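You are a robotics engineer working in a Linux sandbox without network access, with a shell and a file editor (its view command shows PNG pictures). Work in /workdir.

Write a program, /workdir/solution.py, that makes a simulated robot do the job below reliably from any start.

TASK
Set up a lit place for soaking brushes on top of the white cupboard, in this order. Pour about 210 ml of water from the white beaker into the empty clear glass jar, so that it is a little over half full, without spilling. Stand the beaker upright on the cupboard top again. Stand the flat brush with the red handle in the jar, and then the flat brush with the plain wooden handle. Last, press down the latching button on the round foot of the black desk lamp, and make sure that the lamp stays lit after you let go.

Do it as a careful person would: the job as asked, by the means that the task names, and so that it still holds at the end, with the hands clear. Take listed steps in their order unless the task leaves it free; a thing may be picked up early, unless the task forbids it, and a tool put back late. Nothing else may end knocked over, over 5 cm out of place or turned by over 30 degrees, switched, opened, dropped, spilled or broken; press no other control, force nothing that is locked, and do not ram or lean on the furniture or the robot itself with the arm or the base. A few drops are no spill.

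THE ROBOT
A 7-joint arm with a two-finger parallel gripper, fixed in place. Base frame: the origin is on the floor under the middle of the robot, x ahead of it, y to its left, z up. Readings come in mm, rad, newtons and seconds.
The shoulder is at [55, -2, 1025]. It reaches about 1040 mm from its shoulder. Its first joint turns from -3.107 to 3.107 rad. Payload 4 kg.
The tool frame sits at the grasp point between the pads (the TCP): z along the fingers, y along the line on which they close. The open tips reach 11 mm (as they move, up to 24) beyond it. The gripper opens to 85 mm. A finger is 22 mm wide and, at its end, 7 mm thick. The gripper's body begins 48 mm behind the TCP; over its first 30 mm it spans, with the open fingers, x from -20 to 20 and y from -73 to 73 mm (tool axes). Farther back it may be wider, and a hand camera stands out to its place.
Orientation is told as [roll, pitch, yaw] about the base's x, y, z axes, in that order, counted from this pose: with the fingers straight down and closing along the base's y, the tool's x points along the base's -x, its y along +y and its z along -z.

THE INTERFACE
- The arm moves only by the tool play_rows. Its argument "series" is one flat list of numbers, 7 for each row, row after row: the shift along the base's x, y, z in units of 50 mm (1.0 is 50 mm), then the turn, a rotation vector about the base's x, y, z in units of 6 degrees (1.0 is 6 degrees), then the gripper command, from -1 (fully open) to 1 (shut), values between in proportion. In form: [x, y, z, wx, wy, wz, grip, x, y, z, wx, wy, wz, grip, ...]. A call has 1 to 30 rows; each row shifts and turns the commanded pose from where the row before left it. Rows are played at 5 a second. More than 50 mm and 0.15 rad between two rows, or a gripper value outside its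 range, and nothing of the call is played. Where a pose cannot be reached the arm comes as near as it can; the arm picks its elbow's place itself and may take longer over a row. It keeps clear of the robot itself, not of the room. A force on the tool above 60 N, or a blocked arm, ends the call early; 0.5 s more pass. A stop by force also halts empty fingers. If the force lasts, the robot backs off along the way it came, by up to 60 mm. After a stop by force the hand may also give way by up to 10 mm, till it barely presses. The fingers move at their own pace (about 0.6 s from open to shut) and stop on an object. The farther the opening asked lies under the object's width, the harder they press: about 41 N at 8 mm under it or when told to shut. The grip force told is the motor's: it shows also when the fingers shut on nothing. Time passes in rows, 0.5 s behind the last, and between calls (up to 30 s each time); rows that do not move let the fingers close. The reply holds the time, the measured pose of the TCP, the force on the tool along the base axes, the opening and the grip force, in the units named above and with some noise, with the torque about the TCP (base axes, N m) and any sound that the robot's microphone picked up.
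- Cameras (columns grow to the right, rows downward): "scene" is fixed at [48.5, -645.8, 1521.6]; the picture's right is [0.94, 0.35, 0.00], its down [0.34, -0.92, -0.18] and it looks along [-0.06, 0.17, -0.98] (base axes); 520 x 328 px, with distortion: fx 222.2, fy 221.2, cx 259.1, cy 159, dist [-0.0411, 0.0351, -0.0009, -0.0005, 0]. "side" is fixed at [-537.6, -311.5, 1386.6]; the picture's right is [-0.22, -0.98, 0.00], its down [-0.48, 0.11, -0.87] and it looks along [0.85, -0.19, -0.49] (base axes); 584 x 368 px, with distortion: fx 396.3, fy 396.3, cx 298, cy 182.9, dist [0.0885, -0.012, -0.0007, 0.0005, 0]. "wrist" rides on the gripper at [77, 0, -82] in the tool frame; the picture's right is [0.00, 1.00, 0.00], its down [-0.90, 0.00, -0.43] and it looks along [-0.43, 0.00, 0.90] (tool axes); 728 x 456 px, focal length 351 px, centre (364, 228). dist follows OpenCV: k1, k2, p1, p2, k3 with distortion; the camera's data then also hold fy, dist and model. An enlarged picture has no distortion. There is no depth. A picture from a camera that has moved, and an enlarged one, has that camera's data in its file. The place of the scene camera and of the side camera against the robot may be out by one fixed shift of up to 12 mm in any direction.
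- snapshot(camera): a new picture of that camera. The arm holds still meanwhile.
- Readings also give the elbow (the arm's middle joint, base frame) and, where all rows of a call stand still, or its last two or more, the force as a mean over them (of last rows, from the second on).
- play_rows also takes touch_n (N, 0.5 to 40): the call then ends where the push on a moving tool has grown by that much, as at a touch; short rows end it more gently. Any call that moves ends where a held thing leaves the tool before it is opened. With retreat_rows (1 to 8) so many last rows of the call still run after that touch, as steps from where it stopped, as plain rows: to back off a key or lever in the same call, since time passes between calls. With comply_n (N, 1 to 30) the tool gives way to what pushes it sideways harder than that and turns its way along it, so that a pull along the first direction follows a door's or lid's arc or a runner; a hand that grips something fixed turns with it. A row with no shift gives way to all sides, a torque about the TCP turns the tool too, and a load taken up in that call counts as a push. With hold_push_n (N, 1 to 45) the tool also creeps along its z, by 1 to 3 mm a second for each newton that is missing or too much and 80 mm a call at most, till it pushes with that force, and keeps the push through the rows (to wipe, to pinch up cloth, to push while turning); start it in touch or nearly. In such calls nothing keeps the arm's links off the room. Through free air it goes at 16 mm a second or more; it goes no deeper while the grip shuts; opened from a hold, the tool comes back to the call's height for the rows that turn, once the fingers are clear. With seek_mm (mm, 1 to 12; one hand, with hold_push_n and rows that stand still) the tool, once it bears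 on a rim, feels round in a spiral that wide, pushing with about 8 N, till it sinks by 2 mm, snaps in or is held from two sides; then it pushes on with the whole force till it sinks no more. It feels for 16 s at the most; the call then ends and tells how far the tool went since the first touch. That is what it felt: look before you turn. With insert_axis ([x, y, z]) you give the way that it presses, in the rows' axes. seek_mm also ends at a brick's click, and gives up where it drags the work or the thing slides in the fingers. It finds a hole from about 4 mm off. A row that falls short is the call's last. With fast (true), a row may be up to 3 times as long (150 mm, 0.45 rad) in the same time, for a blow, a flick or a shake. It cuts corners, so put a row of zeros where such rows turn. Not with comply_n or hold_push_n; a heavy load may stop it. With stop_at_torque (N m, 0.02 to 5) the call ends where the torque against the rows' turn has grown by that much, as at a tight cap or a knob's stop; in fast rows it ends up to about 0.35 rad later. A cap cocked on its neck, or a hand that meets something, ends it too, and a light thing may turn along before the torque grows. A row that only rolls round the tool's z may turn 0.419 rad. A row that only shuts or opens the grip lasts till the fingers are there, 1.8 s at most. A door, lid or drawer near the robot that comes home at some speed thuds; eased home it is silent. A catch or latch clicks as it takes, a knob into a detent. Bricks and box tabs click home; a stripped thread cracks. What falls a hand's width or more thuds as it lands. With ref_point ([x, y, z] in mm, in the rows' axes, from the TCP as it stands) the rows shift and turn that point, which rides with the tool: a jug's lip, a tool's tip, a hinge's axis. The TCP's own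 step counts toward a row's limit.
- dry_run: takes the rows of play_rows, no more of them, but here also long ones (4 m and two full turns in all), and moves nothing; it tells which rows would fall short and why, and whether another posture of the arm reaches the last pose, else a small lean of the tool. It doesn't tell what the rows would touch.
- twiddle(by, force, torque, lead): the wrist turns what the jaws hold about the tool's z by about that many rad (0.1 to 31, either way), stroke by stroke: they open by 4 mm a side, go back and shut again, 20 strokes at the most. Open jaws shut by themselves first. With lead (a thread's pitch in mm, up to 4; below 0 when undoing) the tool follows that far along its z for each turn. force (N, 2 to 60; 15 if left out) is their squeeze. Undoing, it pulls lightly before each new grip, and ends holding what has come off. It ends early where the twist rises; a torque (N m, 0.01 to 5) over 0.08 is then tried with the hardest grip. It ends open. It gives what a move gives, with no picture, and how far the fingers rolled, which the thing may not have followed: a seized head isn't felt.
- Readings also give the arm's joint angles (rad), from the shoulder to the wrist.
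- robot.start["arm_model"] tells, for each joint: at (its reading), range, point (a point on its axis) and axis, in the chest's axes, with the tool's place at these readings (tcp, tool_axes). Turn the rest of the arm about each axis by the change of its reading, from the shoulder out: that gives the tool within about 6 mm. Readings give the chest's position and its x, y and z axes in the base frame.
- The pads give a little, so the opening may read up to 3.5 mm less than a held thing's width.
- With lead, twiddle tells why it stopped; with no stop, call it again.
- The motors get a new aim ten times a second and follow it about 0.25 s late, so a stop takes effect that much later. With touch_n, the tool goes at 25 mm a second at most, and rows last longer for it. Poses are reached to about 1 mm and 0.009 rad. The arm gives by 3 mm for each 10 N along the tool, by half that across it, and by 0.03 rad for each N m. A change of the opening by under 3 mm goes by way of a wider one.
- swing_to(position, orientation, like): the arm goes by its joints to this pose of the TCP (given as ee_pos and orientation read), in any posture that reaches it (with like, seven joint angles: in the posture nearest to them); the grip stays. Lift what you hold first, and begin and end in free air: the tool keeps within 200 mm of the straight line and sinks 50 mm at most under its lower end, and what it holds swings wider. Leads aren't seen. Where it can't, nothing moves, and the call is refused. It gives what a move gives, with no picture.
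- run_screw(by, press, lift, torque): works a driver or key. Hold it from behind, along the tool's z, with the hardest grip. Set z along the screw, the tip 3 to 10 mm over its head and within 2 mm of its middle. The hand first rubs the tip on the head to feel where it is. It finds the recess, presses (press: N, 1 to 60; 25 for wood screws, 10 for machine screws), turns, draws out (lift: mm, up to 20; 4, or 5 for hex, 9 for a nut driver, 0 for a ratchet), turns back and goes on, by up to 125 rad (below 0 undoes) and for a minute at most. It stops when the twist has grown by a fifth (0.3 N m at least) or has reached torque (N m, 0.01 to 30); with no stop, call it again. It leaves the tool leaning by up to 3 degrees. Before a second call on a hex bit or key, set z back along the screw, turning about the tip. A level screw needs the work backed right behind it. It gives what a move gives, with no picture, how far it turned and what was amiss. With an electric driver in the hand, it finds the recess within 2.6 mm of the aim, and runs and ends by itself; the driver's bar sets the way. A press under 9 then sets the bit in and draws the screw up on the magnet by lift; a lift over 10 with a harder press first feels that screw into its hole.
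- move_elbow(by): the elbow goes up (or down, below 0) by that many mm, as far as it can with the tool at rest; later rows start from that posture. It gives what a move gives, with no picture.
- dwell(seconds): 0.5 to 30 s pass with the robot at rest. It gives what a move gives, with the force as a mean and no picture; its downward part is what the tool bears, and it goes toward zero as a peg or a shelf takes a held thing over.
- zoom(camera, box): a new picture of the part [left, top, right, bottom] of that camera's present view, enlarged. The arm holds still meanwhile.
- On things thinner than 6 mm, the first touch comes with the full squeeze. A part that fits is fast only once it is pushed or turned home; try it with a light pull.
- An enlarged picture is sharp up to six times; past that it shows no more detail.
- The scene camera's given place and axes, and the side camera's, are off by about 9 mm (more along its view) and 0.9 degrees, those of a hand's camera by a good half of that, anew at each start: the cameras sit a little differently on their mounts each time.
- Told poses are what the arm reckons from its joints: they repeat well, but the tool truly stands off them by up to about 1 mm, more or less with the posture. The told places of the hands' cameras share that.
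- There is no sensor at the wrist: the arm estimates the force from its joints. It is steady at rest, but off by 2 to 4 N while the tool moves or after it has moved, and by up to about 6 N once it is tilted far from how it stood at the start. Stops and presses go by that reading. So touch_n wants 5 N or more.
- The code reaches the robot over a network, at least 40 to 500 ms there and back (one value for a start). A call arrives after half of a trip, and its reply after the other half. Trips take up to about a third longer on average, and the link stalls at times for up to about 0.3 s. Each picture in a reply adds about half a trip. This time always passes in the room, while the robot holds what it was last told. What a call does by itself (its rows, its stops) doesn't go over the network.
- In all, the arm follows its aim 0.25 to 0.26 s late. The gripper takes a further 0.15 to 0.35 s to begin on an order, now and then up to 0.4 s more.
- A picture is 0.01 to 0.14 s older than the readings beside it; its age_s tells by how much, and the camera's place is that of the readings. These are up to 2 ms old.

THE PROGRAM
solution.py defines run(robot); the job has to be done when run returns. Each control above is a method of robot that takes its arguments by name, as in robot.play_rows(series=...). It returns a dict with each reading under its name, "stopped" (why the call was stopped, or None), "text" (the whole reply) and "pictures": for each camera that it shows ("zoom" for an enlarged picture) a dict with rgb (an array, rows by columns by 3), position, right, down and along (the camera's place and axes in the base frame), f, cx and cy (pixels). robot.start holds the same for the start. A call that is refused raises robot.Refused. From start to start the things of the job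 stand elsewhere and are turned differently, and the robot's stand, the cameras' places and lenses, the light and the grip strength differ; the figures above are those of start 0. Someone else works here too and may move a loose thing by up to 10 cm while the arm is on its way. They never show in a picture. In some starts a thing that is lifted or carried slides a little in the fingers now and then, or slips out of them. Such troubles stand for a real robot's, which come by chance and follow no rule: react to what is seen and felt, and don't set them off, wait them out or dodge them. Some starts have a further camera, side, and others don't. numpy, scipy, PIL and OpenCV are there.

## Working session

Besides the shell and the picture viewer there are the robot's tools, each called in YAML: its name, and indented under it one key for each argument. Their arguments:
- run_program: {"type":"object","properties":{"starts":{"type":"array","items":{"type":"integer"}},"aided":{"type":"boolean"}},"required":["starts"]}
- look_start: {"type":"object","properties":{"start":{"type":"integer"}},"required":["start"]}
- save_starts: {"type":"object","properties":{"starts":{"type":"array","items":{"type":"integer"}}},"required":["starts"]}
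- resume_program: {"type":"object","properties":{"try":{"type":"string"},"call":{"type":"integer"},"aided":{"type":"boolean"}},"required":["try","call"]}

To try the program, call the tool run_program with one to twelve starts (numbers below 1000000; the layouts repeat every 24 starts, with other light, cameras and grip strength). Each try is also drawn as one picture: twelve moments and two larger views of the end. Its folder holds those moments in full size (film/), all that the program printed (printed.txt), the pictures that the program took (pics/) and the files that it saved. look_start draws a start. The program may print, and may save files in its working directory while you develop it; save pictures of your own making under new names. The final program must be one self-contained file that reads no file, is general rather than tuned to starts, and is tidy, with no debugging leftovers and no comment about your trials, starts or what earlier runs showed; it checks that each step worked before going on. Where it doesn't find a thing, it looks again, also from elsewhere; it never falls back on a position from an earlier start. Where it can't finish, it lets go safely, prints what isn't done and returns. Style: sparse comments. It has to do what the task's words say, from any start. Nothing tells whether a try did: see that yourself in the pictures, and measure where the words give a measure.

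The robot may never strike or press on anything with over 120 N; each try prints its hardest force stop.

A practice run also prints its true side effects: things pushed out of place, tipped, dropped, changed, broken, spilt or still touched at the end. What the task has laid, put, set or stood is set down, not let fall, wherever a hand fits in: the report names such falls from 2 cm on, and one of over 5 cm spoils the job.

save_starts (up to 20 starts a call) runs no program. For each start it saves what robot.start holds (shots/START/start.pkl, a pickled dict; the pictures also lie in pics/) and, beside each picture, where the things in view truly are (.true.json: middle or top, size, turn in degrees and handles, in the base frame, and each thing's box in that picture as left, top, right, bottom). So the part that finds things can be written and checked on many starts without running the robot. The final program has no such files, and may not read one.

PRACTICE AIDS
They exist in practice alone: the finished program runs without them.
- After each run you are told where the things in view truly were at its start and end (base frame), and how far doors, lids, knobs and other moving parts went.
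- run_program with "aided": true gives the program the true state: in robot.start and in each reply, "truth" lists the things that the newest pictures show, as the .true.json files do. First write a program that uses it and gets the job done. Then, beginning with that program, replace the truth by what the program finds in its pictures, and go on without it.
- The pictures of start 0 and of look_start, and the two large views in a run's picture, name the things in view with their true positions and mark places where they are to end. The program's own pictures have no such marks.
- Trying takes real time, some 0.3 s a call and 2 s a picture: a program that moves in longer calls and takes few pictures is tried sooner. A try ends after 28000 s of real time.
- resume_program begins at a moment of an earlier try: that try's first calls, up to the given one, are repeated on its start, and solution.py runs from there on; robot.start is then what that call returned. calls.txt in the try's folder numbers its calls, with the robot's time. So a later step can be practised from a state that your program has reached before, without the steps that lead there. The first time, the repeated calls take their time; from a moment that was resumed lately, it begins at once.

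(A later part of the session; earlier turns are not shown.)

```bash
cd /workdir; ls; ls runs | tail -12; cd runs/018_start124; ls; cat printed.txt | tail -30; grep -v -E "search_ring|= find |> find |pic " out.txt | cut -c1-200 | tail -90
```

```text
dev
mont.py
pics
runs
shots
solution.py
start0
summ.py
summ2.py
016_start109
016_start112
016_start113
016_start96
017_start113
017_start96
018_start121
018_start122
018_start124
018_start126
018_start127
018_start96
calls.txt
film
film.png
log.pkl
out.txt
pics
printed.txt
solution.py
The jar holds about 212 ml.
solution.py:822: RuntimeWarning: invalid value encountered in divide
  roundness = fftconvolve(np.nan_to_num(slope ** 2 / (np.abs(slope) ** 2 + grain ** 2)), ring, "same").real / np.abs(ring).sum()
Trying again: the arm was stopped on its way.
Trying again: the arm was stopped on its way.
Trying again: the arm was stopped on its way.
Trying again: the arm was stopped on its way.
Stopped: the arm was stopped on its way. Not done: switching the lamp on; checking that the brushes still stand.
  236    play_rows call 129 at [ 277.9 -518.1  828.1] F [1.4, -0.7, -0.3] op 30.1 
  237    play_rows call 130 at [ 278.  -518.   828.2] F [1.1, -0.5, -0.1] op 9.6 
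  241  > insert wood
  246    TRUTH wooden paste brush [327.0, -558.0, 806.0] -> [196.0, -491.0, 1008.0] 48.0 51
  246    spot jar True [ 144.04 -620.84  895.  ] err [-1.   0.2]
  246   = brush_in_hand V31 ([ 174.7 -505.8 10 -> (([-143.84    0.42   81.93],R),0.71) 
  246   REFUSED swing_to it found no way there; nothing moved
  253   TRUTH wooden paste brush [196.0, -491.0, 1008.0] -> [163.0, -639.0, 1030.0] 136.0 86
  253   = brush_in_hand V32 ([ 151.8 -627.8 10 -> (([-145.09    0.38   83.19],R),0.67) 
  254   play_rows call 139 at [ 153.2 -629.1 1097.4] F [2.0, -2.2, 0.2] op 9.6 
  260   play_rows call 140 at [ 153.3 -629.3  980.4] F [2.4, -0.7, 2.0] op 9.6 
  262   play_rows call 141 at [ 153.8 -629.7  970. ] F [1.2, -1.7, 1.5] op 9.6 stopped in row 11: the force on the tool changed by as much as was asked; the commanded pose now lies on the row's line, 
  263   play_rows call 142 at [ 153.3 -629.2  971.1] F [1.4, -1.0, -0.3] op 9.6 
  264   play_rows call 143 at [ 153.4 -629.2  971.2] F [2.0, -0.7, -0.2] op 30.1 
  267   TRUTH wooden paste brush [163.0, -639.0, 1030.0] -> [167.0, -643.0, 904.0] 134.0 82
  267  = insert  -> V33 1.3s
  267  > standing wood (V33)
  270   spot jar True [ 143.61 -620.58  895.  ] err [-1.4  0.4]
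  270   = search_standing (V33,V34) wood [ 143.6 -> (([ 153.23 -630.38  805.  ],[ 176.02 -653.02 1002.4 ]),0.82) 
  270  = standing  -> ([ 153.23 -630.38  805.  ],[ 176.02 -653.02 1002.4 ]) 
  270 > press_button 0
  270  > find_button 
  279    spot foot True [ 648.42 -587.25  812.  ] 
  279   = search_button V35 [ 648.42 -587.25   -> ([ 600.82 -556.85  825.  ],0.22) 
  283   = search_button V36 [ 648.42 -587.25   -> ([ 601.22 -558.05  825.  ],0.51) 
  283  = find_button  -> [ 601.22 -558.05  825.  ] 
  283  = plan_button [ 601.22 -558.05  825. -> ((0,22),[-0.95  1.09  0.    0.5  -0.32  1.33  0.99],-14.17) 
  284  play_rows call 153 at [ 552.3 -506.3  898. ] F [1.6, -1.7, -0.6] op 0.0 
  288  = search_button V37 [ 648.42 -587.25   -> ([ 602.02 -558.05  825.  ],0.40) 
  292  play_rows call 156 at [ 600.7 -558.3  862.1] F [0.9, -0.3, 1.1] op 0.0 
  295  play_rows call 157 at [ 600.5 -557.7  848.3] F [-1.7, 0.8, 9.7] op 0.0  heard: click
  298  ! press_button Failed('the arm was stopped on its way')
  298 > recover 
  300  play_rows call 160 at [ 578.6 -558.6  919.1] F [0.7, -0.6, -0.5] op 30.1 
  300 > press_button 1
  300  > find_button 
  309    spot foot True [ 649.34 -587.68  812.  ] 
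  309   = search_button V38 [ 649.34 -587.68   -> ([ 602.54 -557.28  825.  ],0.21) 
  315   = search_button V39 [ 649.34 -587.68   -> ([ 602.14 -557.68  825.  ],0.27) 
  315  = find_button  -> [ 602.14 -557.68  825.  ] 
  315  = plan_button [ 602.14 -557.68  825. -> ((0,22),[-0.95  1.09  0.    0.49 -0.32  1.34  0.99],-13.32) 
  316  play_rows call 168 at [ 554.2 -506.9  898.7] F [2.3, -0.7, 1.6] op 0.0 
  320  = search_button V40 [ 649.34 -587.68   -> ([ 602.14 -558.08  825.  ],0.36) 
  324  play_rows call 171 at [ 601.8 -557.8  862.6] F [-0.1, 0.2, 1.3] op 0.0 
  327  play_rows call 172 at [ 601.5 -557.6  848.1] F [-3.2, 3.2, 11.8] op 0.0  heard: click
  330  ! press_button Failed('the arm was stopped on its way')
  330 > recover 
  332  play_rows call 175 at [ 579.2 -558.3  916.3] F [1.2, -0.6, -1.1] op 30.1 
  332 > press_button 2
  332  > find_button 
  341    spot foot True [ 649.47 -587.05  812.  ] 
  341   = search_button V41 [ 649.47 -587.05   -> ([ 601.87 -556.65  825.  ],0.08) 
  347   = search_button V42 [ 649.47 -587.05   -> ([ 601.47 -557.85  825.  ],0.54) 
  347  = find_button  -> [ 601.47 -557.85  825.  ] 
  347  = plan_button [ 601.47 -557.85  825. -> ((0,22),[-0.95  1.09  0.    0.5  -0.32  1.33  0.99],-14.02) 
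  349  play_rows call 183 at [ 553.4 -506.6  898.5] F [0.9, -0.7, 0.1] op 0.0 
  353  = search_button V43 [ 649.47 -587.05   -> ([ 601.87 -558.25  825.  ],0.37) 
  356  play_rows call 186 at [ 601. -558.  862.] F [0.9, -1.1, 1.2] op 0.0 
  360  play_rows call 187 at [ 600.8 -558.3  848. ] F [-3.4, 2.7, 14.7] op 0.0  heard: click
  362  ! press_button Failed('the arm was stopped on its way')
  362 > recover 
  365  play_rows call 190 at [ 578.4 -557.7  915.2] F [1.3, -0.9, -0.1] op 30.1 
  365 > press_button 3
  365  > find_button 
  374    spot foot True [ 648.55 -586.73  812.  ] 
  374   = search_button V44 [ 648.55 -586.73   -> ([ 601.75 -556.33  825.  ],0.24) 
  381   = search_button V45 [ 648.55 -586.73   -> ([ 602.55 -557.53  825.  ],0.24) 
  381  = find_button  -> [ 602.55 -557.53  825.  ] 
  381  = plan_button [ 602.55 -557.53  825. -> ((0,22),[-0.95  1.09  0.    0.49 -0.32  1.34  0.99],-14.34) 
  383  play_rows call 199 at [ 552.8 -506.1  898.4] F [0.3, -0.4, 1.4] op 0.0 
  386  = search_button V46 [ 648.55 -586.73   -> ([ 602.15 -557.93  825.  ],0.38) 
  390  play_rows call 202 at [ 601.7 -557.8  863.1] F [0.7, -0.8, 0.6] op 0.0 
  394  play_rows call 203 at [ 601.7 -557.5  848.1] F [-4.6, 4.3, 17.2] op 0.0  heard: click
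  396  ! press_button Failed('the arm was stopped on its way')
  396 > recover 
  399  play_rows call 206 at [ 579.5 -557.3  912.2] F [1.8, -0.7, 1.2] op 30.1 
  399 > press_button 4
  399  > find_button 
  410    spot foot True [ 649.42 -587.07  812.  ] 
  410   = search_button V47 [ 649.42 -587.07   -> ([ 601.82 -556.67  825.  ],0.18) 
  417   = search_button V48 [ 649.42 -587.07   -> ([ 601.42 -557.87  825.  ],0.51) 
  417  = find_button  -> [ 601.42 -557.87  825.  ] 
  417  = plan_button [ 601.42 -557.87  825. -> ((0,22),[-0.95  1.09  0.    0.5  -0.32  1.33  0.99],-14.03) 
  419  play_rows call 215 at [ 552.8 -506.1  897.8] F [1.9, -1.5, 0.2] op 0.0 
  423  = search_button V49 [ 649.42 -587.07   -> ([ 601.82 -557.87  825.  ],0.41) 
  426  play_rows call 218 at [ 601.6 -557.6  862.4] F [0.7, -1.0, 1.4] op 0.0 
  431  play_rows call 219 at [ 601.  -557.7  848.2] F [-3.6, 4.6, 17.0] op 0.0  heard: click
  433  ! press_button Failed('the arm was stopped on its way')
  433 > recover 
  436  play_rows call 222 at [ 578.  -557.7  911.5] F [2.5, -0.1, 1.0] op 30.1 
```

```bash
cd /workdir/dev; wc -l s*.py trace.py; cat s5_job.py
```

```text
  186 s1_kin.py
  224 s2_arm.py
  420 s3_see.py
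  314 s4_plans.py
  528 s5_job.py
   12 show.py
   71 trace.py
 1755 total


# ---------------------------------------------------------------- the job

TITLES = {"beaker": "the beaker", "jar": "the jar", "foot": "the lamp", "red": "the red brush", "wood": "the wooden brush"}
WIDTHS = {"red": 24.0, "wood": 30.0}
POUR_LAG = 7.6


class Eye:
    """Finds things with the hand's camera and keeps the room's model up to date."""

    def __init__(self, robot, arm):
        self.robot, self.arm, self.room = robot, arm, None
        self.mount = np.zeros(6)
        self.sightings = {name: [] for name in RINGS}
        self.lying = {}

    def see(self):
        return View(self.robot.snapshot(camera="wrist")["pictures"]["wrist"], self.mount, self.arm.measured, self.arm.opening)

    def look(self, target, distance, slant, **wishes):
        q = plan_look(self.arm, target, distance, slant, **wishes)
        if q is None:
            return None
        self.arm.travel(q)
        return self.see()

    def middle(self, name):
        if name in self.room.places:
            return self.room.places[name] + UP * RINGS[name].height
        return brush_middle(self.lying[name]) if name in self.lying else None

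    def strip(self, point, half_length):
        """A rectangle over the whole depth of the top."""
        room = self.room
        middle = room.front + room.along * dot(point - room.front, room.along) - room.out * (TOP_DEPTH / 2 - 5)
        return middle, (room.along, room.out), (half_length, TOP_DEPTH / 2 + 10)

    def spot(self, name, views, anywhere=False):
        """Notes where the views show a thing, if they do; it is sought near its last place or anywhere."""
        if name in WIDTHS:
            brush, _, sure = max((search_brush(view, name, *self.strip(view.aim() if anywhere else self.middle(name), 450 if anywhere else 240))
                                  for view in views), key=lambda found: found[1])
            if brush is not None and (sure or anywhere):
                self.lying[name] = brush
                return True
            return False
        ring, series, seen = RINGS[name], self.sightings[name], []
        for view in views:
            area = self.strip(view.aim(), 520) if anywhere else (self.middle(name), np.eye(3), (115, 115))
            centre, radius, share = search_ring(view, ring, *area)
            if share > ring.least_share:
                seen.append((share, view, centre, trace_ring(view, ring, centre, radius)))
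        for _, view, centre, pixels in sorted(seen, key=lambda found: found[0]):
            place = at_height(centre, TOP) if pixels is None else ring_place(view, ring, pixels)[0]
            if series and norm(place - self.room.places[name]) > 25:
                series.clear()
            self.room.places[name] = place
            if pixels is not None:
                series.append((view, ring, pixels))
        return bool(seen)

    def sweep(self, names, shift=0.0):
        room, views = self.room, []
        here = dot(self.arm.kinematics.shoulder - room.front, room.along)
        for along, back in ((30, 330), (60, 170), (260, 250)):
            view = self.look(room.front + room.along * (here + along + shift) - room.out * back, 420, 15, facing=-room.out)
            if view:
                views.append(view)
                self.spot("foot", [view], "foot" not in room.places)
        if not views:
            raise Failed("the hand cannot look over the top")
        for name in names:
            self.spot(name, views, True)
        return views

    def find(self, name, distance, slant, unlike=(), like=None):
        """A near view of a thing. Where it does not show, the hand looks from other sides and over the whole top."""
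        unlike, misses = list(unlike), 0
        for _ in range(8):
            if misses in (2, 4, 6) or self.middle(name) is None:
                self.sweep([name], 70 * ((misses + 1) % 3 - 1) if misses else 120)
            target = self.middle(name)
            view = target is not None and self.look(target, distance * (1 + 0.3 * (misses % 2)), slant + 12 * (misses % 2),
                                                    skip=(name,), unlike=unlike, like=like, beam=45 if name in RINGS else 25)
            if not view or not self.spot(name, [view]):
                misses += 1
                unlike.append(self.arm.pose[1])
            elif norm(self.middle(name) - target) < 45:
                return view
        raise Failed(f"{TITLES[name]} is not to be seen")

    def find_cupboard(self):
        arm, pictures = self.arm, self.robot.start["pictures"]
        shoulder, (p, R) = arm.kinematics.shoulder, arm.pose
        views = [View(pictures["wrist"], self.mount, arm.measured, arm.opening)]
        inward = unit(level(shoulder - p))
        front = find_front(views, shoulder)
        for roll, pitch in ((50, 0), (-50, 0), (0, 25), (0, -25)):
            if front is None:
                arm.move([(p + 40 * (inward + UP), turn_about(np.cross(inward, UP), pitch) @ turn_about(UP, roll) @ R)])
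                views.append(self.see())
                front = find_front(views, shoulder)
        if front is None:
            raise Failed("the cupboard is not to be seen")
        fixed = [View(picture) for camera, picture in pictures.items() if camera != "wrist"]
        self.room = arm.room = Room(*front, [view.told[0] for view in fixed])
        for view in sorted(fixed, key=lambda view: -view.told[1][2, 2]) + views:
            centre, _, share = search_ring(view, RINGS["foot"], *self.strip(shoulder, 900))
            if share > RINGS["foot"].least_share:
                self.room.places["foot"] = at_height(centre, TOP)

    def survey(self):
        """Finds everything, and the camera's offset on its mount from how the rims show in different views."""
        room, names = self.room, ("jar", "beaker")
        views = self.sweep(names)
        for name in names:
            self.find(name, 190, 8)
            self.find(name, 240, 30, [self.arm.pose[1]])
        series = [self.sightings[name] for name in names]
        if min(map(len, series)) < 2:
            raise Failed("the rims do not show clearly")
        self.mount[:] = fit_mount(series)
        places = np.array([[ring_place(*sighting)[0] for sighting in sightings[-2:]] for sightings in series])
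        if norm(places[:, 0] - places[:, 1]).max() > 3:
            for sightings in series:
                sightings.clear()
            raise Failed("the views do not agree")
        room.places.update(zip(names, places.mean(1)))
        room.set_front(*find_front(views, self.arm.kinematics.shoulder) or (room.front, room.out))
        for name in ("foot", *WIDTHS):
            self.spot(name, views, True)

    def water_in(self, name):
        """The millilitres in the jar or the beaker, once two views agree on the level; else None."""
        heights, unlike = [], []
        for slant in (32, 24, 40, 32):
            view = self.find(name, 230, slant, unlike)
            unlike.append(self.arm.pose[1])
            height = water_level(view, name, self.room.places[name])
            if height is not None:
                agreeing = [other for other in heights if abs(other - height) < 2.5]
                if agreeing:
                    return water_ml(name, np.mean(agreeing + [height]))
                heights.append(height)
        return None

    def standing(self, name, views=()):
        """The ends of a brush if it stands in the jar, else None."""
        views, unlike = list(views), []
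        for slant in (35, 45, 25):
            view = self.look(self.room.places["jar"] + UP * 120, 310, slant, skip=("jar", "standing"), unlike=unlike)
            unlike.append(self.arm.pose[1])
            if view and self.spot("jar", [view]):
                views = views[-1:] + [view]
                ends, mark = search_standing(views, name, self.room.places["jar"])
                if mark > 0.47:
                    return ends
        return None

    def find_button(self):
        room, unlike = self.room, []
        button = search_button(self.find("foot", 280, 25), room.places["foot"])[0]
        for slant in (15, 40, 28, 15):
            view = self.look(button, 180, slant, skip=("foot",), unlike=unlike)
            unlike.append(self.arm.pose[1])
            if view:
                before, (button, margin) = button, search_button(view, room.places["foot"])
                if margin > 0.1 and norm(button - before) < 6:
                    return button
        raise Failed("the lamp's button is not to be seen")


class Job:
    def __init__(self, robot):
        self.robot, self.arm = robot, Arm(robot)
        self.eye = Eye(robot, self.arm)
        self.holds, self.held, self.home, self.way = None, None, None, []
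        self.darkest = np.inf

    @property
    def room(self):
        return self.arm.room

    def persist(self, step, tries):
        """Repeats a step, from a safe state, till it goes through."""
        for attempt in range(tries):
            try:
                return step(attempt)
            except (Failed, self.robot.Refused) as trouble:
                if attempt == tries - 1:
                    raise
                print(f"Trying again: {trouble}.")
                self.recover()

    def hold(self, name, held):
        self.holds, self.held, self.arm.load = name, held, np.zeros((0, 4))
        if name in WIDTHS:
            balls = brush_balls(WIDTHS[name])
            self.arm.load = np.c_[held[0] + balls[:, :3] @ held[1].T, balls[:, 3]]

    def check_hold(self):
        if self.arm.opening < 3.5:
            raise Failed(f"{TITLES[self.holds]} has slipped out")

    def back_out(self):
        way, self.way = self.way, []
        self.arm.retrace(way)

    def release(self, opening, way):
        self.arm.open_to(opening)
        self.hold(None, None)
        self.way = way
        self.back_out()

    def recover(self):
        self.arm.wait(1.0)
        if self.holds is None or self.arm.opening < 3.5:
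            self.release(max(self.arm.opening, PINCH_OPENING if self.holds == "beaker" else BRUSH_OPENING), self.way)
        elif self.holds == "beaker":
            self.set_beaker_down()
        else:
            self.back_out()

    def let_go(self):
        self.recover()
        if self.holds:
            self.put_brush_back()

    def get_bearings(self):
        self.eye.find_cupboard()
        self.persist(lambda _: self.eye.survey(), 3)

    # ---- pouring

    def fill_jar(self):
        full = self.persist(lambda _: self.eye.water_in("beaker"), 2)
        if full is None:
            raise Failed("the water in the beaker is not to be seen")
        poured = 0.0
        for _ in range(7):
            self.tipped = False
            try:
                self.pour(self.take_beaker(), full - poured, WANTED_ML - poured)
                self.set_beaker_down()
            except (Failed, self.robot.Refused) as trouble:
                print(f"Pouring was interrupted: {trouble}.")
                self.recover()
                self.eye.find("jar", 220, 12)
                self.eye.find("beaker", 220, 12)
            if self.tipped:
                left, filled = self.eye.water_in("beaker"), self.eye.water_in("jar")
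                if left is None and filled is None:
                    raise Failed("the water is not to be seen")
                poured = max(filled or 0, 0 if left is None else full - left)
                if poured > WANTED_ML - 25:
                    return print(f"The jar holds about {filled or poured:.0f} ml.")
        raise Failed("too little water has reached the jar")

    def take_beaker(self):
        """Pinches the beaker's wall and lifts it; tells on which side of the lip the camera is."""
        arm, room, eye = self.arm, self.room, self.eye
        plan, expected = plan_beaker(arm), room.places["beaker"]
        if not plan:
            raise Failed("the beaker is out of reach")
        options, q, _ = plan
        arm.open_to(PINCH_OPENING)
        arm.travel(q)
        self.way = way_to_beaker(beaker_grip(expected, *options)[0])[:3]
        arm.move(self.way[:2], 20)
        if not eye.spot("beaker", [eye.see()]) or norm(room.places["beaker"] - expected) > 8:
            raise Failed("the beaker has been moved")
        grip, self.home = beaker_grip(room.places["beaker"], *options)
        *self.way, lifted = way_to_beaker(grip)
        arm.move([grip], 8, touch_n=9)
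        arm.open_to(0)
        if not 4 < arm.opening < 13:
            arm.open_to(PINCH_OPENING)
            raise Failed("the fingers have missed the beaker's wall")
        self.hold("beaker", relative(grip, sagged(grip, self.home)))
        self.way = [lifted, grip]
        arm.move([shifted(grip, UP * 25)], 8)
        self.see_past_beaker()
        arm.move([lifted], 20)
        self.way = []
        return options[1]

    def see_past_beaker(self):
        """Measures how the beaker hangs, and gives the view of all else."""
        self.check_hold()
        view, tool = self.eye.see(), self.arm.measured
        self.hold("beaker", beaker_in_hand(view, tool, self.held) or self.held)
        view.hide([beaker_balls()[:, :3] * [1.08, 1.08, 1] + UP * 2], carried(tool, self.held))
        return view

    def carry(self, beakers, mm, rad):
        self.arm.move([holding(beaker, self.held) for beaker in beakers], mm, rad)

    def pour(self, side, water, wanted):
        room, onset, doubted = self.room, brimming_tilt(water), False
        for _ in range(5):
            plan, expected = plan_pour(self.arm, self.held, side), room.places["jar"]
            if not plan:
                raise Failed("the beaker cannot be tipped over the jar")
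            offset, way = plan
            self.carry(way_to_jar(expected + offset, way, side, onset - 5)[:1], 18, 0.06)
            if not self.eye.spot("jar", [self.see_past_beaker()]):
                raise Failed("the jar has been moved")
            if norm(room.places["jar"] - expected) > 6:
                doubted = False
                continue
            mouth = room.places["jar"] + offset
            path = way_to_jar(mouth, way, side, onset - 5)
            self.way = [holding(beaker, self.held) for beaker in path]
            self.carry(path[1:3], 15, 0.045)
            self.carry(path[3:4], 10, 0.03)
            self.see_past_beaker()
            self.carry(path[4:], 4, 0.01)
            self.arm.wait(1.5)
            if ring_shows(self.see_past_beaker(), RINGS["jar"], room.places["jar"]) or doubted:
                break
            doubted = True
            self.back_out()
        else:
            raise Failed("the jar does not stay in place")
        self.tipped = True
        rows = pouring(mouth, way, onset, brimming_tilt(water - wanted) + POUR_LAG)
        if self.arm.play([holding(beaker, self.held) for beaker in rows]):
            self.arm.wait(2.0)
        self.carry([over_jar(mouth, way, 12, onset - 13, 18)], 10, 0.04)
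        self.way = self.way[:3]
        self.back_out()

    def set_beaker_down(self):
        """Stands the beaker where it stood, or as near to there as the top is free."""
        arm, room = self.arm, self.room
        self.back_out()
        for shift in free_spots(room, self.home, self.held, self.eye.lying.values()):
            place = shifted(self.home, shift)
            self.carry([shifted(place, UP * CARRY)], 20, 0.08)
            self.see_past_beaker()
            down = holding(place, self.held)
            self.way = [shifted(down, UP * CARRY), down]
            if arm.follow([shifted(down, UP * 12)], 10, touch_n=9):
                arm.follow([shifted(down, -UP * 10)], 2, touch_n=8)
            if arm.pose[0][2] - down[0][2] < 10 or arm.opening < 3.5:
                room.places["beaker"] = at_height(place[0], TOP)
                return self.release(PINCH_OPENING, way_to_beaker(arm.pose)[:3])
            self.back_out()
        raise Failed("there is no room for the beaker")

    # ---- the brushes

    def stand_brush(self, name):
        self.over_jar, self.missed, self.blocked = False, 0, []

        def attempt(_):
            if self.holds is None and not (self.over_jar and self.stands(name)):
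                self.over_jar = False
                self.fetch(name)
            if self.holds and not self.stands(name, [self.insert(name)]):
                raise Failed(f"{TITLES[name]} does not stand in the jar")

        self.persist(attempt, 8)

    def stands(self, name, views=()):
        ends = self.eye.standing(name, views)
        self.room.standing = self.room.standing[:list(WIDTHS).index(name)]
        if ends is not None:
            self.room.standing.append(ends)
            self.eye.lying.pop(name, None)
        return ends is not None

    def fetch(self, name):
        """Takes a brush up by its handle; one that lies awkwardly is first laid down anew."""
        arm, eye = self.arm, self.eye
        for _ in range(3):
            view = eye.find(name, 300, 8)
            for other in set(eye.lying) - {name}:
                eye.spot(other, [view])
            scene = eye.lying[name], [brush for other, brush in eye.lying.items() if other != name], WIDTHS[name]
            plan = plan_brush(arm, *scene)
            if plan:
                self.pick(name, *plan[:2])
                return self.back_out()
            plan = plan_relay(arm, *scene)
            if not plan:
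                break
            self.pick(name, *plan[:2])
            self.lay(plan[2])
        raise Failed(f"{TITLES[name]} cannot be gripped where it lies")

    def pick(self, name, options, q):
        arm, expected = self.arm, self.eye.lying[name]
        arm.open_to(BRUSH_OPENING)
        arm.travel(q)
        self.way = way_to_brush(brush_grip(expected, *options))[:3]
        arm.move(self.way[:2], 20)
        brush, mark, _ = fit_lying(self.eye.see(), name, brush_middle(expected), -expected[1][:, 2], np.arange(-6, 7, 2.0))
        if mark < 0.42 or norm(brush[0] - expected[0]) > 9:
            raise Failed(f"{TITLES[name]} has been moved")
        *self.way, low, high = way_to_brush(brush_grip(brush, *options))
        grip = self.way[2]
        arm.move([shifted(grip, UP * 7)], 8, touch_n=9)
        arm.follow([shifted(grip, -UP * 9)], 1.5, touch_n=6)
        if arm.pose[0][2] - grip[0][2] > 4.5:
            raise Failed(f"something is in the way of the fingers at {TITLES[name]}")
        closing_drop = 1.0 - 10 * abs(grip[1][2, 1])
        arm.move([shifted(arm.pose, UP * (1.0 + closing_drop - 0.7 * min(self.missed, 2)))], 3)
        arm.open_to(0)
        if not 6 < arm.opening < 13.5:
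            self.missed += 1
            raise Failed(f"the fingers have missed {TITLES[name]}")
        self.hold(name, relative(arm.measured, brush))
        self.home, self.way = (brush, q), [high, low, grip]
        arm.move([low], 8)

    def see_brush(self, view):
        """Measures how the brush sits in the fingers, and tells by how much that has changed."""
        self.check_hold()
        before = self.held
        held, mark = brush_in_hand(View(view.picture, view.mount), self.arm.measured, self.holds, before)
        if mark > 0.3:
            self.hold(self.holds, held)
        return norm(self.held[0] - before[0])

    def lay(self, place):
        arm, name, down = self.arm, self.holds, holding(place, self.held)
        self.way = [shifted(arm.pose, UP * 80), arm.pose, *way_to_lay(arm.pose, down)]
        arm.move(self.way[2:4], 20)
        self.way = [shifted(down, UP * 100), down]
        if arm.follow([shifted(down, UP * 7)], 8, touch_n=9):
            arm.follow([shifted(down, -UP * 1.5)], 1.5, touch_n=6)
        self.eye.lying[name] = place
        self.release(BRUSH_OPENING, way_to_brush(arm.pose)[:3])

    def put_brush_back(self):
        place, q = self.home
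        self.arm.travel(q)
        self.lay(place)

    def insert(self, name):
        """Lowers the brush to the jar's floor and lets go; gives a view from the withdrawn hand."""
        arm, room, width = self.arm, self.room, WIDTHS[name]

        def planned():
            plan = plan_standing(arm, self.held, width, self.blocked)
            if not plan:
                self.put_brush_back()
                raise Failed(f"{TITLES[name]} cannot be stood up from this grip")
            return plan

        self.see_brush(self.eye.find("jar", 300, 20, like=planned()[1]))
        self.over_jar = True
        for _ in range(3):
            plan = planned()
            arm.travel(plan[1])
            if self.see_brush(self.eye.see()) < 12:
                break
        goal = standing_brush(room.places["jar"], *plan[0], width)
        above, entry, down, *away = way_into_jar(room.places["jar"], goal, self.held)
        self.way = [above, entry, down]
        arm.move([above], 12)
        if arm.follow([entry, shifted(down, UP * 8)], 8, touch_n=7):
            arm.follow([shifted(down, -UP * 8)], 1.5, touch_n=5)
        self.check_hold()
        if arm.pose[0][2] - down[0][2] > 15:
            self.blocked.append(plan[0][0])
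            raise Failed(f"{TITLES[name]} has met something in the jar")
        arm.move([shifted(arm.pose, UP * 1.5)], 2)
        self.release(BRUSH_OPENING, away[::-1] + [arm.pose])
        room.standing.append((goal[0], goal[0] + goal[1][:, 2] * BRUSH_LENGTH))
        return self.eye.see()

    # ---- the lamp

    def light_lamp(self):
        self.persist(self.press_button, 5)

    def press_button(self, attempt):
        arm, room, eye = self.arm, self.room, self.eye
        button, force = eye.find_button(), min(10 + 6 * attempt, 28)
        plan = plan_button(arm, button)
        if not plan:
            raise Failed("the lamp's button is out of reach")
        options, q, _ = plan
        arm.open_to(0)
        arm.travel(q)
        outlook, view = arm.pose, eye.see()
        seen, margin = search_button(view, room.places["foot"])
        if margin > 0.1 and norm(seen - button) < 5:
            button = (button + seen) / 2
        hover, near, pressed = way_to_button(button, *options)
        self.way = [outlook, hover, near, pressed]
        arm.move([hover, near], 8, touch_n=9)
        arm.follow([shifted(pressed, -UP * (2 + 0.35 * force))], 1.5, touch_n=force)
        self.back_out()
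        arm.wait(3.0)
        if brightening(view, eye.see()) < 0.15:
            raise Failed("the lamp has not stayed lit")

    def check_jar(self):
        self.arm.open_to(85)
        for name in WIDTHS:
            if self.eye.standing(name) is None:
                raise Failed(f"{TITLES[name]} no longer stands in the jar")


def run(robot):
    job = Job(robot)
    steps = [("finding the things", job.get_bearings),
             ("pouring the water and standing the beaker down", job.fill_jar),
             ("standing the red brush in the jar", lambda: job.stand_brush("red")),
             ("standing the wooden brush in the jar", lambda: job.stand_brush("wood")),
             ("switching the lamp on", job.light_lamp),
             ("checking that the brushes still stand", job.check_jar)]
    for done, (_, step) in enumerate(steps):
        try:
            step()
        except (Failed, robot.Refused) as trouble:
            print(f"Stopped: {trouble}. Not done: {'; '.join(title for title, _ in steps[done:])}.")
            try:
                job.let_go()
            except (Failed, robot.Refused) as trouble:
                print(f"The hand could not be cleared: {trouble}.")
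            return
    print("Done: both brushes stand in the water and the lamp is lit.")
```

```bash
cd /workdir/dev; cat s1_kin.py s2_arm.py
```

```text
from typing import NamedTuple

import cv2
import numpy as np
from scipy import ndimage
from scipy.optimize import least_squares
from scipy.signal import fftconvolve
from scipy.spatial.transform import Rotation

UP = np.array([0.0, 0.0, 1.0])
HAND_DOWN = np.diag([-1.0, 1.0, -1.0])
CAMERA_AT = np.array([77.0, 0.0, -82.0])
CAMERA_TILT = 25.4

# Sizes of the things, in mm.
TOP, TOP_DEPTH = 800.0, 402.0
BEAKER_HEIGHT, BEAKER_OUT, BEAKER_IN, BEAKER_FLOOR, BEAKER_TAPER = 120.0, 47.5, 45.0, 4.0, 0.04
JAR_HEIGHT, JAR_OUT, JAR_IN, JAR_FLOOR = 95.0, 39.0, 36.5, 5.0
BRUSH_LENGTH, BRUSH_THICKNESS = 200.0, 10.0
FOOT_RADIUS, FOOT_HEIGHT, BUTTON_RADIUS, BUTTON_HEIGHT = 85.0, 20.0, 8.0, 25.0
WANTED_ML = 210.0


class Failed(Exception):
    pass


# ---------------------------------------------------------------- geometry

def unit(v):
    v = np.asarray(v, float)
    return v / np.maximum(np.linalg.norm(v, axis=-1, keepdims=True), 1e-9)


def norm(v):
    return np.linalg.norm(v, axis=-1)


def level(v):
    return np.asarray(v, float) * [1, 1, 0]


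def at_height(p, z):
    return np.array([p[0], p[1], z], float)


def heading(degrees):
    a = np.radians(degrees)
    return np.stack([np.cos(a), np.sin(a), 0 * a], -1)


def dot(a, b):
    return (a * b).sum(-1)


def grid(*values):
    return [v.ravel() for v in np.meshgrid(*values, indexing="ij")]


def apply(R, v):
    return (R @ np.asarray(v, float)[..., None])[..., 0]


def turn(vector):
    vector = np.asarray(vector, float)
    return Rotation.from_rotvec(vector.reshape(-1, 3)).as_matrix().reshape(vector.shape + (3,))


def turn_about(axis, degrees):
    return turn(np.radians(degrees)[..., None] * np.asarray(axis, float))


def turn_between(R0, R1):
    R = R1 @ np.swapaxes(R0, -1, -2)
    return Rotation.from_matrix(R.reshape(-1, 3, 3)).as_rotvec().reshape(R.shape[:-1])


def frame(z, x):
    z = unit(z)
    x = unit(x - z * dot(x, z)[..., None])
    x, z = np.broadcast_arrays(x, z)
    return np.stack([x, np.cross(z, x), z], -1)


def tipped(axis, towards, degrees):
    a = np.radians(degrees)[..., None]
    return np.cos(a) * axis + np.sin(a) * towards


def segment_distance(points, a, b):
    t = np.clip((points - a) @ (b - a) / max((b - a) @ (b - a), 1e-9), 0, 1)
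    return norm(points - a - t[..., None] * (b - a))


def cylinder_distance(points, centre, radius, top):
    out = norm(points[..., :2] - centre[:2]) - radius
    over = points[..., 2] - top
    return np.hypot(np.maximum(out, 0), np.maximum(over, 0)) + np.minimum(np.maximum(out, over), 0)


def between(a, b, n):
    """n poses on the straight way from pose a (left out) to pose b; works on batches too."""
    w = turn_between(a[1], b[1])
    return [(a[0] + (b[0] - a[0]) * k / n, turn(w * k / n) @ a[1]) for k in range(1, n + 1)]


def steps(a, b, mm, rad):
    return max(1, int(np.ceil(max(np.max(norm(b[0] - a[0])) / mm, np.max(norm(turn_between(a[1], b[1]))) / rad))))


def subdivide(poses, mm, rad):
    return [pose for a, b in zip(poses, poses[1:]) for pose in between(a, b, steps(a, b, mm, rad))]


def shifted(pose, by):
    return pose[0] + by, pose[1]


def picked(poses, index):
    return [(p[index], R[index]) for p, R in poses]


class Kinematics:
    """The arm's model; every method works on a batch of postures."""

    def __init__(self, start):
        model = start["arm_model"]
        chest, origin = np.array(start["chest axes"]).T, np.array(start["chest position"])
        self.zero = np.array(model["at"])
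        self.low, self.high = np.array(model["range"]).T
        self.points = np.array(model["point"]) @ chest.T + origin
        self.axes = unit(np.array(model["axis"]) @ chest.T)
        self.tcp = chest @ model["tcp"] + origin
        self.tool = Rotation.from_matrix(chest @ np.array(model["tool_axes"]).T).as_matrix()
        self.skew = np.array([np.cross(np.eye(3), a) for a in self.axes])
        self.shoulder = self.points[1]
        self.upper, self.fore = norm(self.points[[3, 5]] - self.points[[1, 3]])
        self.hand = norm(self.tcp - self.points[5])

    def forward(self, q):
        d = (q - self.zero)[..., None, None]
        turns = np.eye(3) + np.sin(d) * self.skew + (1 - np.cos(d)) * (self.skew @ self.skew)
        R, t = np.broadcast_to(np.eye(3), (len(q), 3, 3)), np.zeros((len(q), 3))
        joints, axes = [], []
        for i in range(7):
            joints.append(R @ self.points[i] + t)
            axes.append(R @ self.axes[i])
            R = R @ turns[:, i]
            t = joints[-1] - R @ self.points[i]
        return R @ self.tcp + t, R @ self.tool, np.stack(joints, 1), np.stack(axes, 1)

    def towards(self, q, p, R, rounds, free=1.0):
        """Least-motion steps to a pose, as the robot's own controller takes them."""
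        for k in range(rounds + 1):
            now_p, now_R, joints, axes = self.forward(q)
            error = np.concatenate([(p - now_p) / 1000, turn_between(now_R, R)], 1)
            if k == rounds:
                return q, np.maximum(norm(error[:, :3]) * 1000, norm(error[:, 3:]) * 200)
            Jt = np.concatenate([np.cross(axes, now_p[:, None] - joints) / 1000, axes], 2) * np.reshape(free, (-1, 1))
            dq = (Jt @ np.linalg.solve(Jt.swapaxes(1, 2) @ Jt + 2e-5 * np.eye(6), error[..., None]))[..., 0]
            q = q + dq * np.minimum(1, 0.4 / np.maximum(np.abs(dq).max(1, keepdims=True), 1e-9))

    def postures(self, p, R, swivel, flip):
        """Joint angles for poses, with the third joint at swivel and the wrist flipped or not."""
        wrist = p - R[:, :, 2] * self.hand
        d = wrist - self.shoulder
        reach = np.clip(norm(d), 150, self.upper + self.fore - 5)
        bend = np.arccos((reach ** 2 - self.upper ** 2 - self.fore ** 2) / (2 * self.upper * self.fore))
        along, across = self.upper + self.fore * np.cos(bend), self.fore * np.sin(bend)
        ahead, aside = across * np.cos(swivel), across * np.sin(swivel)
        rise = np.clip(d[:, 2] * reach / norm(d) / np.hypot(along, ahead), -1, 1)
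        pitch = np.arccos(rise) - np.arctan2(ahead, along)
        yaw = np.arctan2(d[:, 1], d[:, 0]) + np.arctan2(aside, along * np.sin(pitch) + ahead * np.cos(pitch))
        q = np.stack([yaw, pitch, swivel + 0 * yaw, bend, 0 * yaw, 0 * yaw, 0 * yaw], 1)
        _, straight, _, axes = self.forward(q)
        basis = np.stack([np.cross(axes[:, 5], axes[:, 4]), axes[:, 5], axes[:, 4]], 2)
        M = basis.swapaxes(1, 2) @ R @ straight.swapaxes(1, 2) @ basis
        sign = np.where(flip, -1.0, 1.0)
        q[:, 4] = np.arctan2(sign * M[:, 1, 2], sign * M[:, 0, 2])
        q[:, 5] = sign * np.arccos(np.clip(M[:, 2, 2], -1, 1))
        q[:, 6] = np.arctan2(sign * M[:, 2, 1], -sign * M[:, 2, 0]) * np.sign((axes[:, 4] * axes[:, 6]).sum(1))
        q, miss = self.towards(q, p, R, 6, np.arange(7) != 2)
        return (q + np.pi) % (2 * np.pi) - np.pi, miss

    def slack(self, q):
        return np.minimum(q - self.low, self.high - q).min(-1)


# ---------------------------------------------------------------- the room and the arm

def finger_reach(opening):
    return 24.3 - 57.2 * (1 - np.sqrt(1 - ((opening / 2 - 5) / 57.2) ** 2))


def finger_balls(opening):
    tip = finger_reach(opening)
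    return np.array([(x, side * (opening / 2 + 3.5), tip - z, 5) for side in (-1, 1) for x in (-6, 6) for z in (5, 17, 30)])


def hand_balls(opening):
    """Balls (x, y, z, radius in tool axes) that cover the hand but for its pads."""
    half, tip = opening / 2, finger_reach(opening)
    links = [(half + 12, tip - 47), (0.6 * half + 30, -48), (0.15 * half + 50, -72)]
    return np.array([(0, side * y, z, 15) for side in (-1, 1) for y, z in links] + [
        (0, 0, -70, 24), (0, 0, -108, 40), (0, 0, -140, 41), (0, 0, -175, 41), (0, 0, -210, 41), (0, 0, -258, 58),
        (0, 0, -310, 72), (82, 0, -96, 26), (55, 0, -110, 12), (55, -26, -147, 24), (55, 26, -147, 24),
        (55, 0, -147, 24), (-45, 0, -108, 25)])


def whole_hand(opening):
    return np.vstack([hand_balls(opening), finger_balls(opening)])


class Room:
    """What is known to stand where. The cupboard's front is a point on its door gap and the way out to the robot."""

    def __init__(self, front, out, cameras):
        self.cameras = cameras
        self.places = {}
        self.standing = []
        self.set_front(front, out)

    def set_front(self, front, out):
        self.front, self.out = at_height(front, TOP), unit(level(out))
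        self.along = np.cross(self.out, UP)

    def from_wall(self, points):
        return (points - self.front) @ self.out + TOP_DEPTH

    def overhang(self, points):
        first = min(dot(place, self.along) for place in self.places.values())
        return np.maximum(np.maximum(dot(points - self.front, self.out) + 50, first + 30 - dot(points, self.along)), 0)

    def distance(self, points, skip=()):
        found = [self.from_wall(points)] + [norm(points - camera) - 45 for camera in self.cameras]
        if "top" not in skip:
            found.append(points[..., 2] - TOP)
        for name, radius, height in (("beaker", BEAKER_OUT, BEAKER_HEIGHT), ("jar", JAR_OUT, JAR_HEIGHT),
                                     ("foot", FOOT_RADIUS, BUTTON_HEIGHT)):
            if name in self.places and name not in skip:
                found.append(cylinder_distance(points, self.places[name], radius, TOP + height))
        if "foot" in self.places:
            base, knee, head, shade = (self.places["foot"] + self.out * out + UP * up
                                       for out, up in ((0, 25), (-78, 275), (200, 420), (212, 368)))
            found += [segment_distance(points, base, knee) - 20, segment_distance(points, knee, head) - 16,
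                      norm(points - shade) - 105]
        if "standing" not in skip:
            found += [segment_distance(points, a, b) - 7 for a, b in self.standing]
        return np.min(found, 0)

    def gap(self, poses, balls, skip=()):
        """The least free space round the balls over a list of poses (or of batches of poses)."""
        return np.min([(self.distance(p[..., None, :] + balls[:, :3] @ np.swapaxes(R, -1, -2), skip) - balls[:, 3]).min(-1)
                       for p, R in poses], 0)

    def link_gap(self, joints):
        elbow, wrist = joints[:, 3, None], joints[:, 5, None]
        return self.distance(elbow + (wrist - elbow) * np.linspace(0, 1, 6)[:, None]).min(-1) - 65


class Arm:
    def __init__(self, robot):
        self.robot, self.kinematics, self.room = robot, Kinematics(robot.start), None
        self.grip, self.load, self.chance = -1.0, np.zeros((0, 4)), np.random.default_rng(0)
        self.read(robot.start)
        self.pose = self.measured

    def read(self, reply):
        self.q = np.array(reply["joint angles"], float)
        self.measured = np.array(reply["ee_pos"], float), Rotation.from_euler("xyz", reply["orientation"]).as_matrix() @ HAND_DOWN
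        self.opening = reply["opening"]

    def balls(self):
        return np.vstack([whole_hand(self.opening), self.load])

    def settle(self, reply, pose):
        self.read(reply)
        arrived = not reply["stopped"] and steps(self.measured, pose, 7, 0.07) == 1
        self.pose = pose if arrived else self.measured
        return arrived

    def play(self, poses, **options):
        """One row for each pose. False if the arm stopped short."""
        for first in range(0, len(poses), 30):
            part, series = poses[first:first + 30], []
            for (p0, R0), (p1, R1) in zip([self.pose] + part, part):
                series += [*(p1 - p0) / 50, *np.degrees(turn_between(R0, R1)) / 6, self.grip]
            if not self.settle(self.robot.play_rows(series=[float(v) for v in series], **options), part[-1]):
                return False
        return True

    def follow(self, poses, mm=25, rad=0.1, **options):
        return self.play(subdivide([self.pose] + poses, mm, rad), **options)

    def move(self, poses, mm=25, rad=0.1, **options):
        if not self.follow(poses, mm, rad, **options):
            raise Failed("the arm was stopped on its way")

    def retrace(self, way):
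        """Goes back to the start of a way from wherever on it the hand is."""
        if way:
            poses = way[:1] + subdivide(way, 14, 0.05)
            nearest = np.argmin([norm(p - self.pose[0]) + 200 * norm(turn_between(R, self.pose[1])) for p, R in poses])
            self.move(poses[max(nearest - 1, 0)::-1], 22, 0.08)

    def open_to(self, opening):
        self.grip = float(np.clip(1 - opening / 42.5, -1, 1))
        self.play([self.pose])

    def wait(self, seconds):
        self.read(self.robot.dwell(seconds=seconds))

    def ease(self, q, keys):
        """Plays the key poses through on the model; the worse the arm stands on the way, the lower the mark."""
        mark, travel = np.full(len(q), 0.0), 0.0
        for pose in [keys[0]] + subdivide(keys, 60, 0.22):
            before = q
            q, miss = self.kinematics.towards(q, *pose, 3)
            slack, gap = self.kinematics.slack(q), self.room.link_gap(self.kinematics.forward(q)[2])
            cost = (80 * np.maximum(0.4 - slack, 0) + 60 * np.maximum(0.45 - q[:, 3], 0) + 0.5 * np.maximum(35 - gap, 0)
                    + 30 * np.maximum(0.35 - np.abs(q[:, 5]), 0) + 30 * np.maximum(-0.5 - q[:, 1], 0)
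                    + 40 * np.maximum(np.abs(q - before).max(1) - 0.4, 0))
            mark = np.minimum(mark, np.where((miss > 2) | (slack < 0.08) | (gap < 8), -np.inf, -cost))
            travel = travel + norm(q - before)
        return mark - 0.8 * travel

    def choose(self, keys, merit, from_here=False, near=None):
        """The best of a batch of motions that the arm can follow: its index, first posture and mark, or None."""
        order = [i for i in np.argsort(-merit, kind="stable") if np.isfinite(merit[i])]
        size, best = 160 if from_here else 70, (-np.inf, None)
        for first in range(0, min(len(order), 8 * size), size):
            index = np.array(order[first:first + size])
            if best[0] > merit[index[0]] - 8:
                break
            if from_here:
                q, mark = np.tile(self.q, (len(index), 1)), merit[index]
                way = [tuple(np.repeat(v[None], len(index), 0) for v in self.pose)] + picked(keys, index)
            else:
                index, swivel, flip = grid(index, (0.0, -0.5, 0.5), (False, True))
                q, miss = self.kinematics.postures(*picked(keys, index)[0], swivel, flip)
                good = (miss < 1) & (self.kinematics.slack(q) > 0.08)
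                if not good.any():
                    continue
                index, q = index[good], q[good]
                detour = 1.5 * norm(q - self.q) + (0 if near is None else 6 * norm(q - near))
                mark, way = merit[index] - 4 * np.abs(q[:, 2]) - detour, picked(keys, index)
            mark = mark + self.ease(q, way)
            if mark.max() > best[0]:
                best = mark.max(), (index[mark.argmax()], q[mark.argmax()], mark.max())
        return best[1]

    def swing(self, q):
        p, R = (v[0] for v in self.kinematics.forward(q[None])[:2])
        orientation = Rotation.from_matrix(R @ HAND_DOWN).as_euler("xyz")
        return self.settle(self.robot.swing_to(position=p.tolist(), orientation=orientation.tolist(), like=q.tolist()), (p, R))

    def overhang(self, p, R):
        """How far the thing in the hand is beyond the part of the top that is known."""
        return self.room.overhang(p + apply(R, self.load[:, :3].mean(0))) if len(self.load) else 0 * p[..., 0]

    def sweep_of(self, a, b):
        """For a batch of joint moves, the free space at each stage and the greatest overhang."""
        a, b = np.broadcast_arrays(np.atleast_2d(a), np.atleast_2d(b))
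        p, R, joints, _ = self.kinematics.forward(np.linspace(a, b, 24, axis=1).reshape(-1, 7))
        ahead = norm(level(p - self.kinematics.shoulder)) - 200
        gaps = np.min([self.room.gap([(p, R)], self.balls()), self.room.link_gap(joints), ahead], 0)
        return gaps.reshape(-1, 24), self.overhang(p, R).reshape(-1, 24).max(1)

    def route_to(self, goal):
        """The postures on a clear way to the goal: none between, or one or two drawn from round the direct way."""
        (direct,), _ = self.sweep_of(self.q, goal)
        rise, least = 1.5 * np.arange(24) - 3, min(direct[0] - 4, direct[-1] - 4, 12)
        leaving, arriving = np.minimum(direct[0] + rise, 40), np.minimum(direct[-1] + rise[::-1], 40)

        def cost(a, b, wanted):
            gaps, overhang = self.sweep_of(a, b)
            return np.where(gaps.min(1) < least, np.inf, np.maximum(wanted - gaps, 0).max(1) + 2 * norm(b - a) + 0.08 * overhang)

        routes = [(cost(self.q, goal, np.minimum(leaving, arriving))[0], [])]
        if routes[0][0] > 2 * norm(goal - self.q) + 3:
            vias = np.linspace(self.q, goal, 9).repeat(24, 0)
            vias += self.chance.normal([0, -0.2, 0, 0, 0, 0, 0], [0.3, 0.25, 0.1, 0.3, 0.25, 0.3, 0.2], vias.shape) * self.chance.uniform(0.3, 1.4, (len(vias), 1))
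            vias = vias[self.kinematics.slack(vias) > 0.12]
            out, back = cost(self.q, vias, leaving), cost(vias, goal, arriving)
            i, j = grid(np.argsort(out + norm(vias - self.q))[:12], np.argsort(back + norm(vias - goal))[:12])
            routes += [(mark, [via]) for mark, via in zip(out + back + 1, vias)]
            routes += [(mark, [a, b]) for mark, a, b in zip(out[i] + cost(vias[i], vias[j], 40) + back[j] + 2, vias[i], vias[j])]
        mark, route = min(routes, key=lambda found: found[0])
        return [self.q, *route, goal] if np.isfinite(mark) else None

    def legs(self, a, b):
        """Splits a joint move till each part keeps close to a straight line, so that the robot takes it as planned."""
        p = self.kinematics.forward(np.linspace(a, b, 12))[0]
        if segment_distance(p, p[0], p[-1]).max() < 90 and p[:, 2].min() > min(p[0, 2], p[-1, 2]) - 20:
            return [b]
        return self.legs(a, (a + b) / 2) + self.legs((a + b) / 2, b)

    def travel(self, goal):
        route = self.route_to(goal) or self.route_to(goal)
        if route is None:
            raise Failed("there is no clear way for the arm")
        for a, b in zip(route, route[1:]):
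            for q in self.legs(a, b):
                try:
                    arrived = self.swing(q)
                except self.robot.Refused:
                    p, R = self.kinematics.forward(np.linspace(self.q, q, 9)[1:])[:2]
                    arrived = self.follow(list(zip(p, R)), 35, 0.12)
                if not arrived:
                    raise Failed("the arm was stopped on its way")
```

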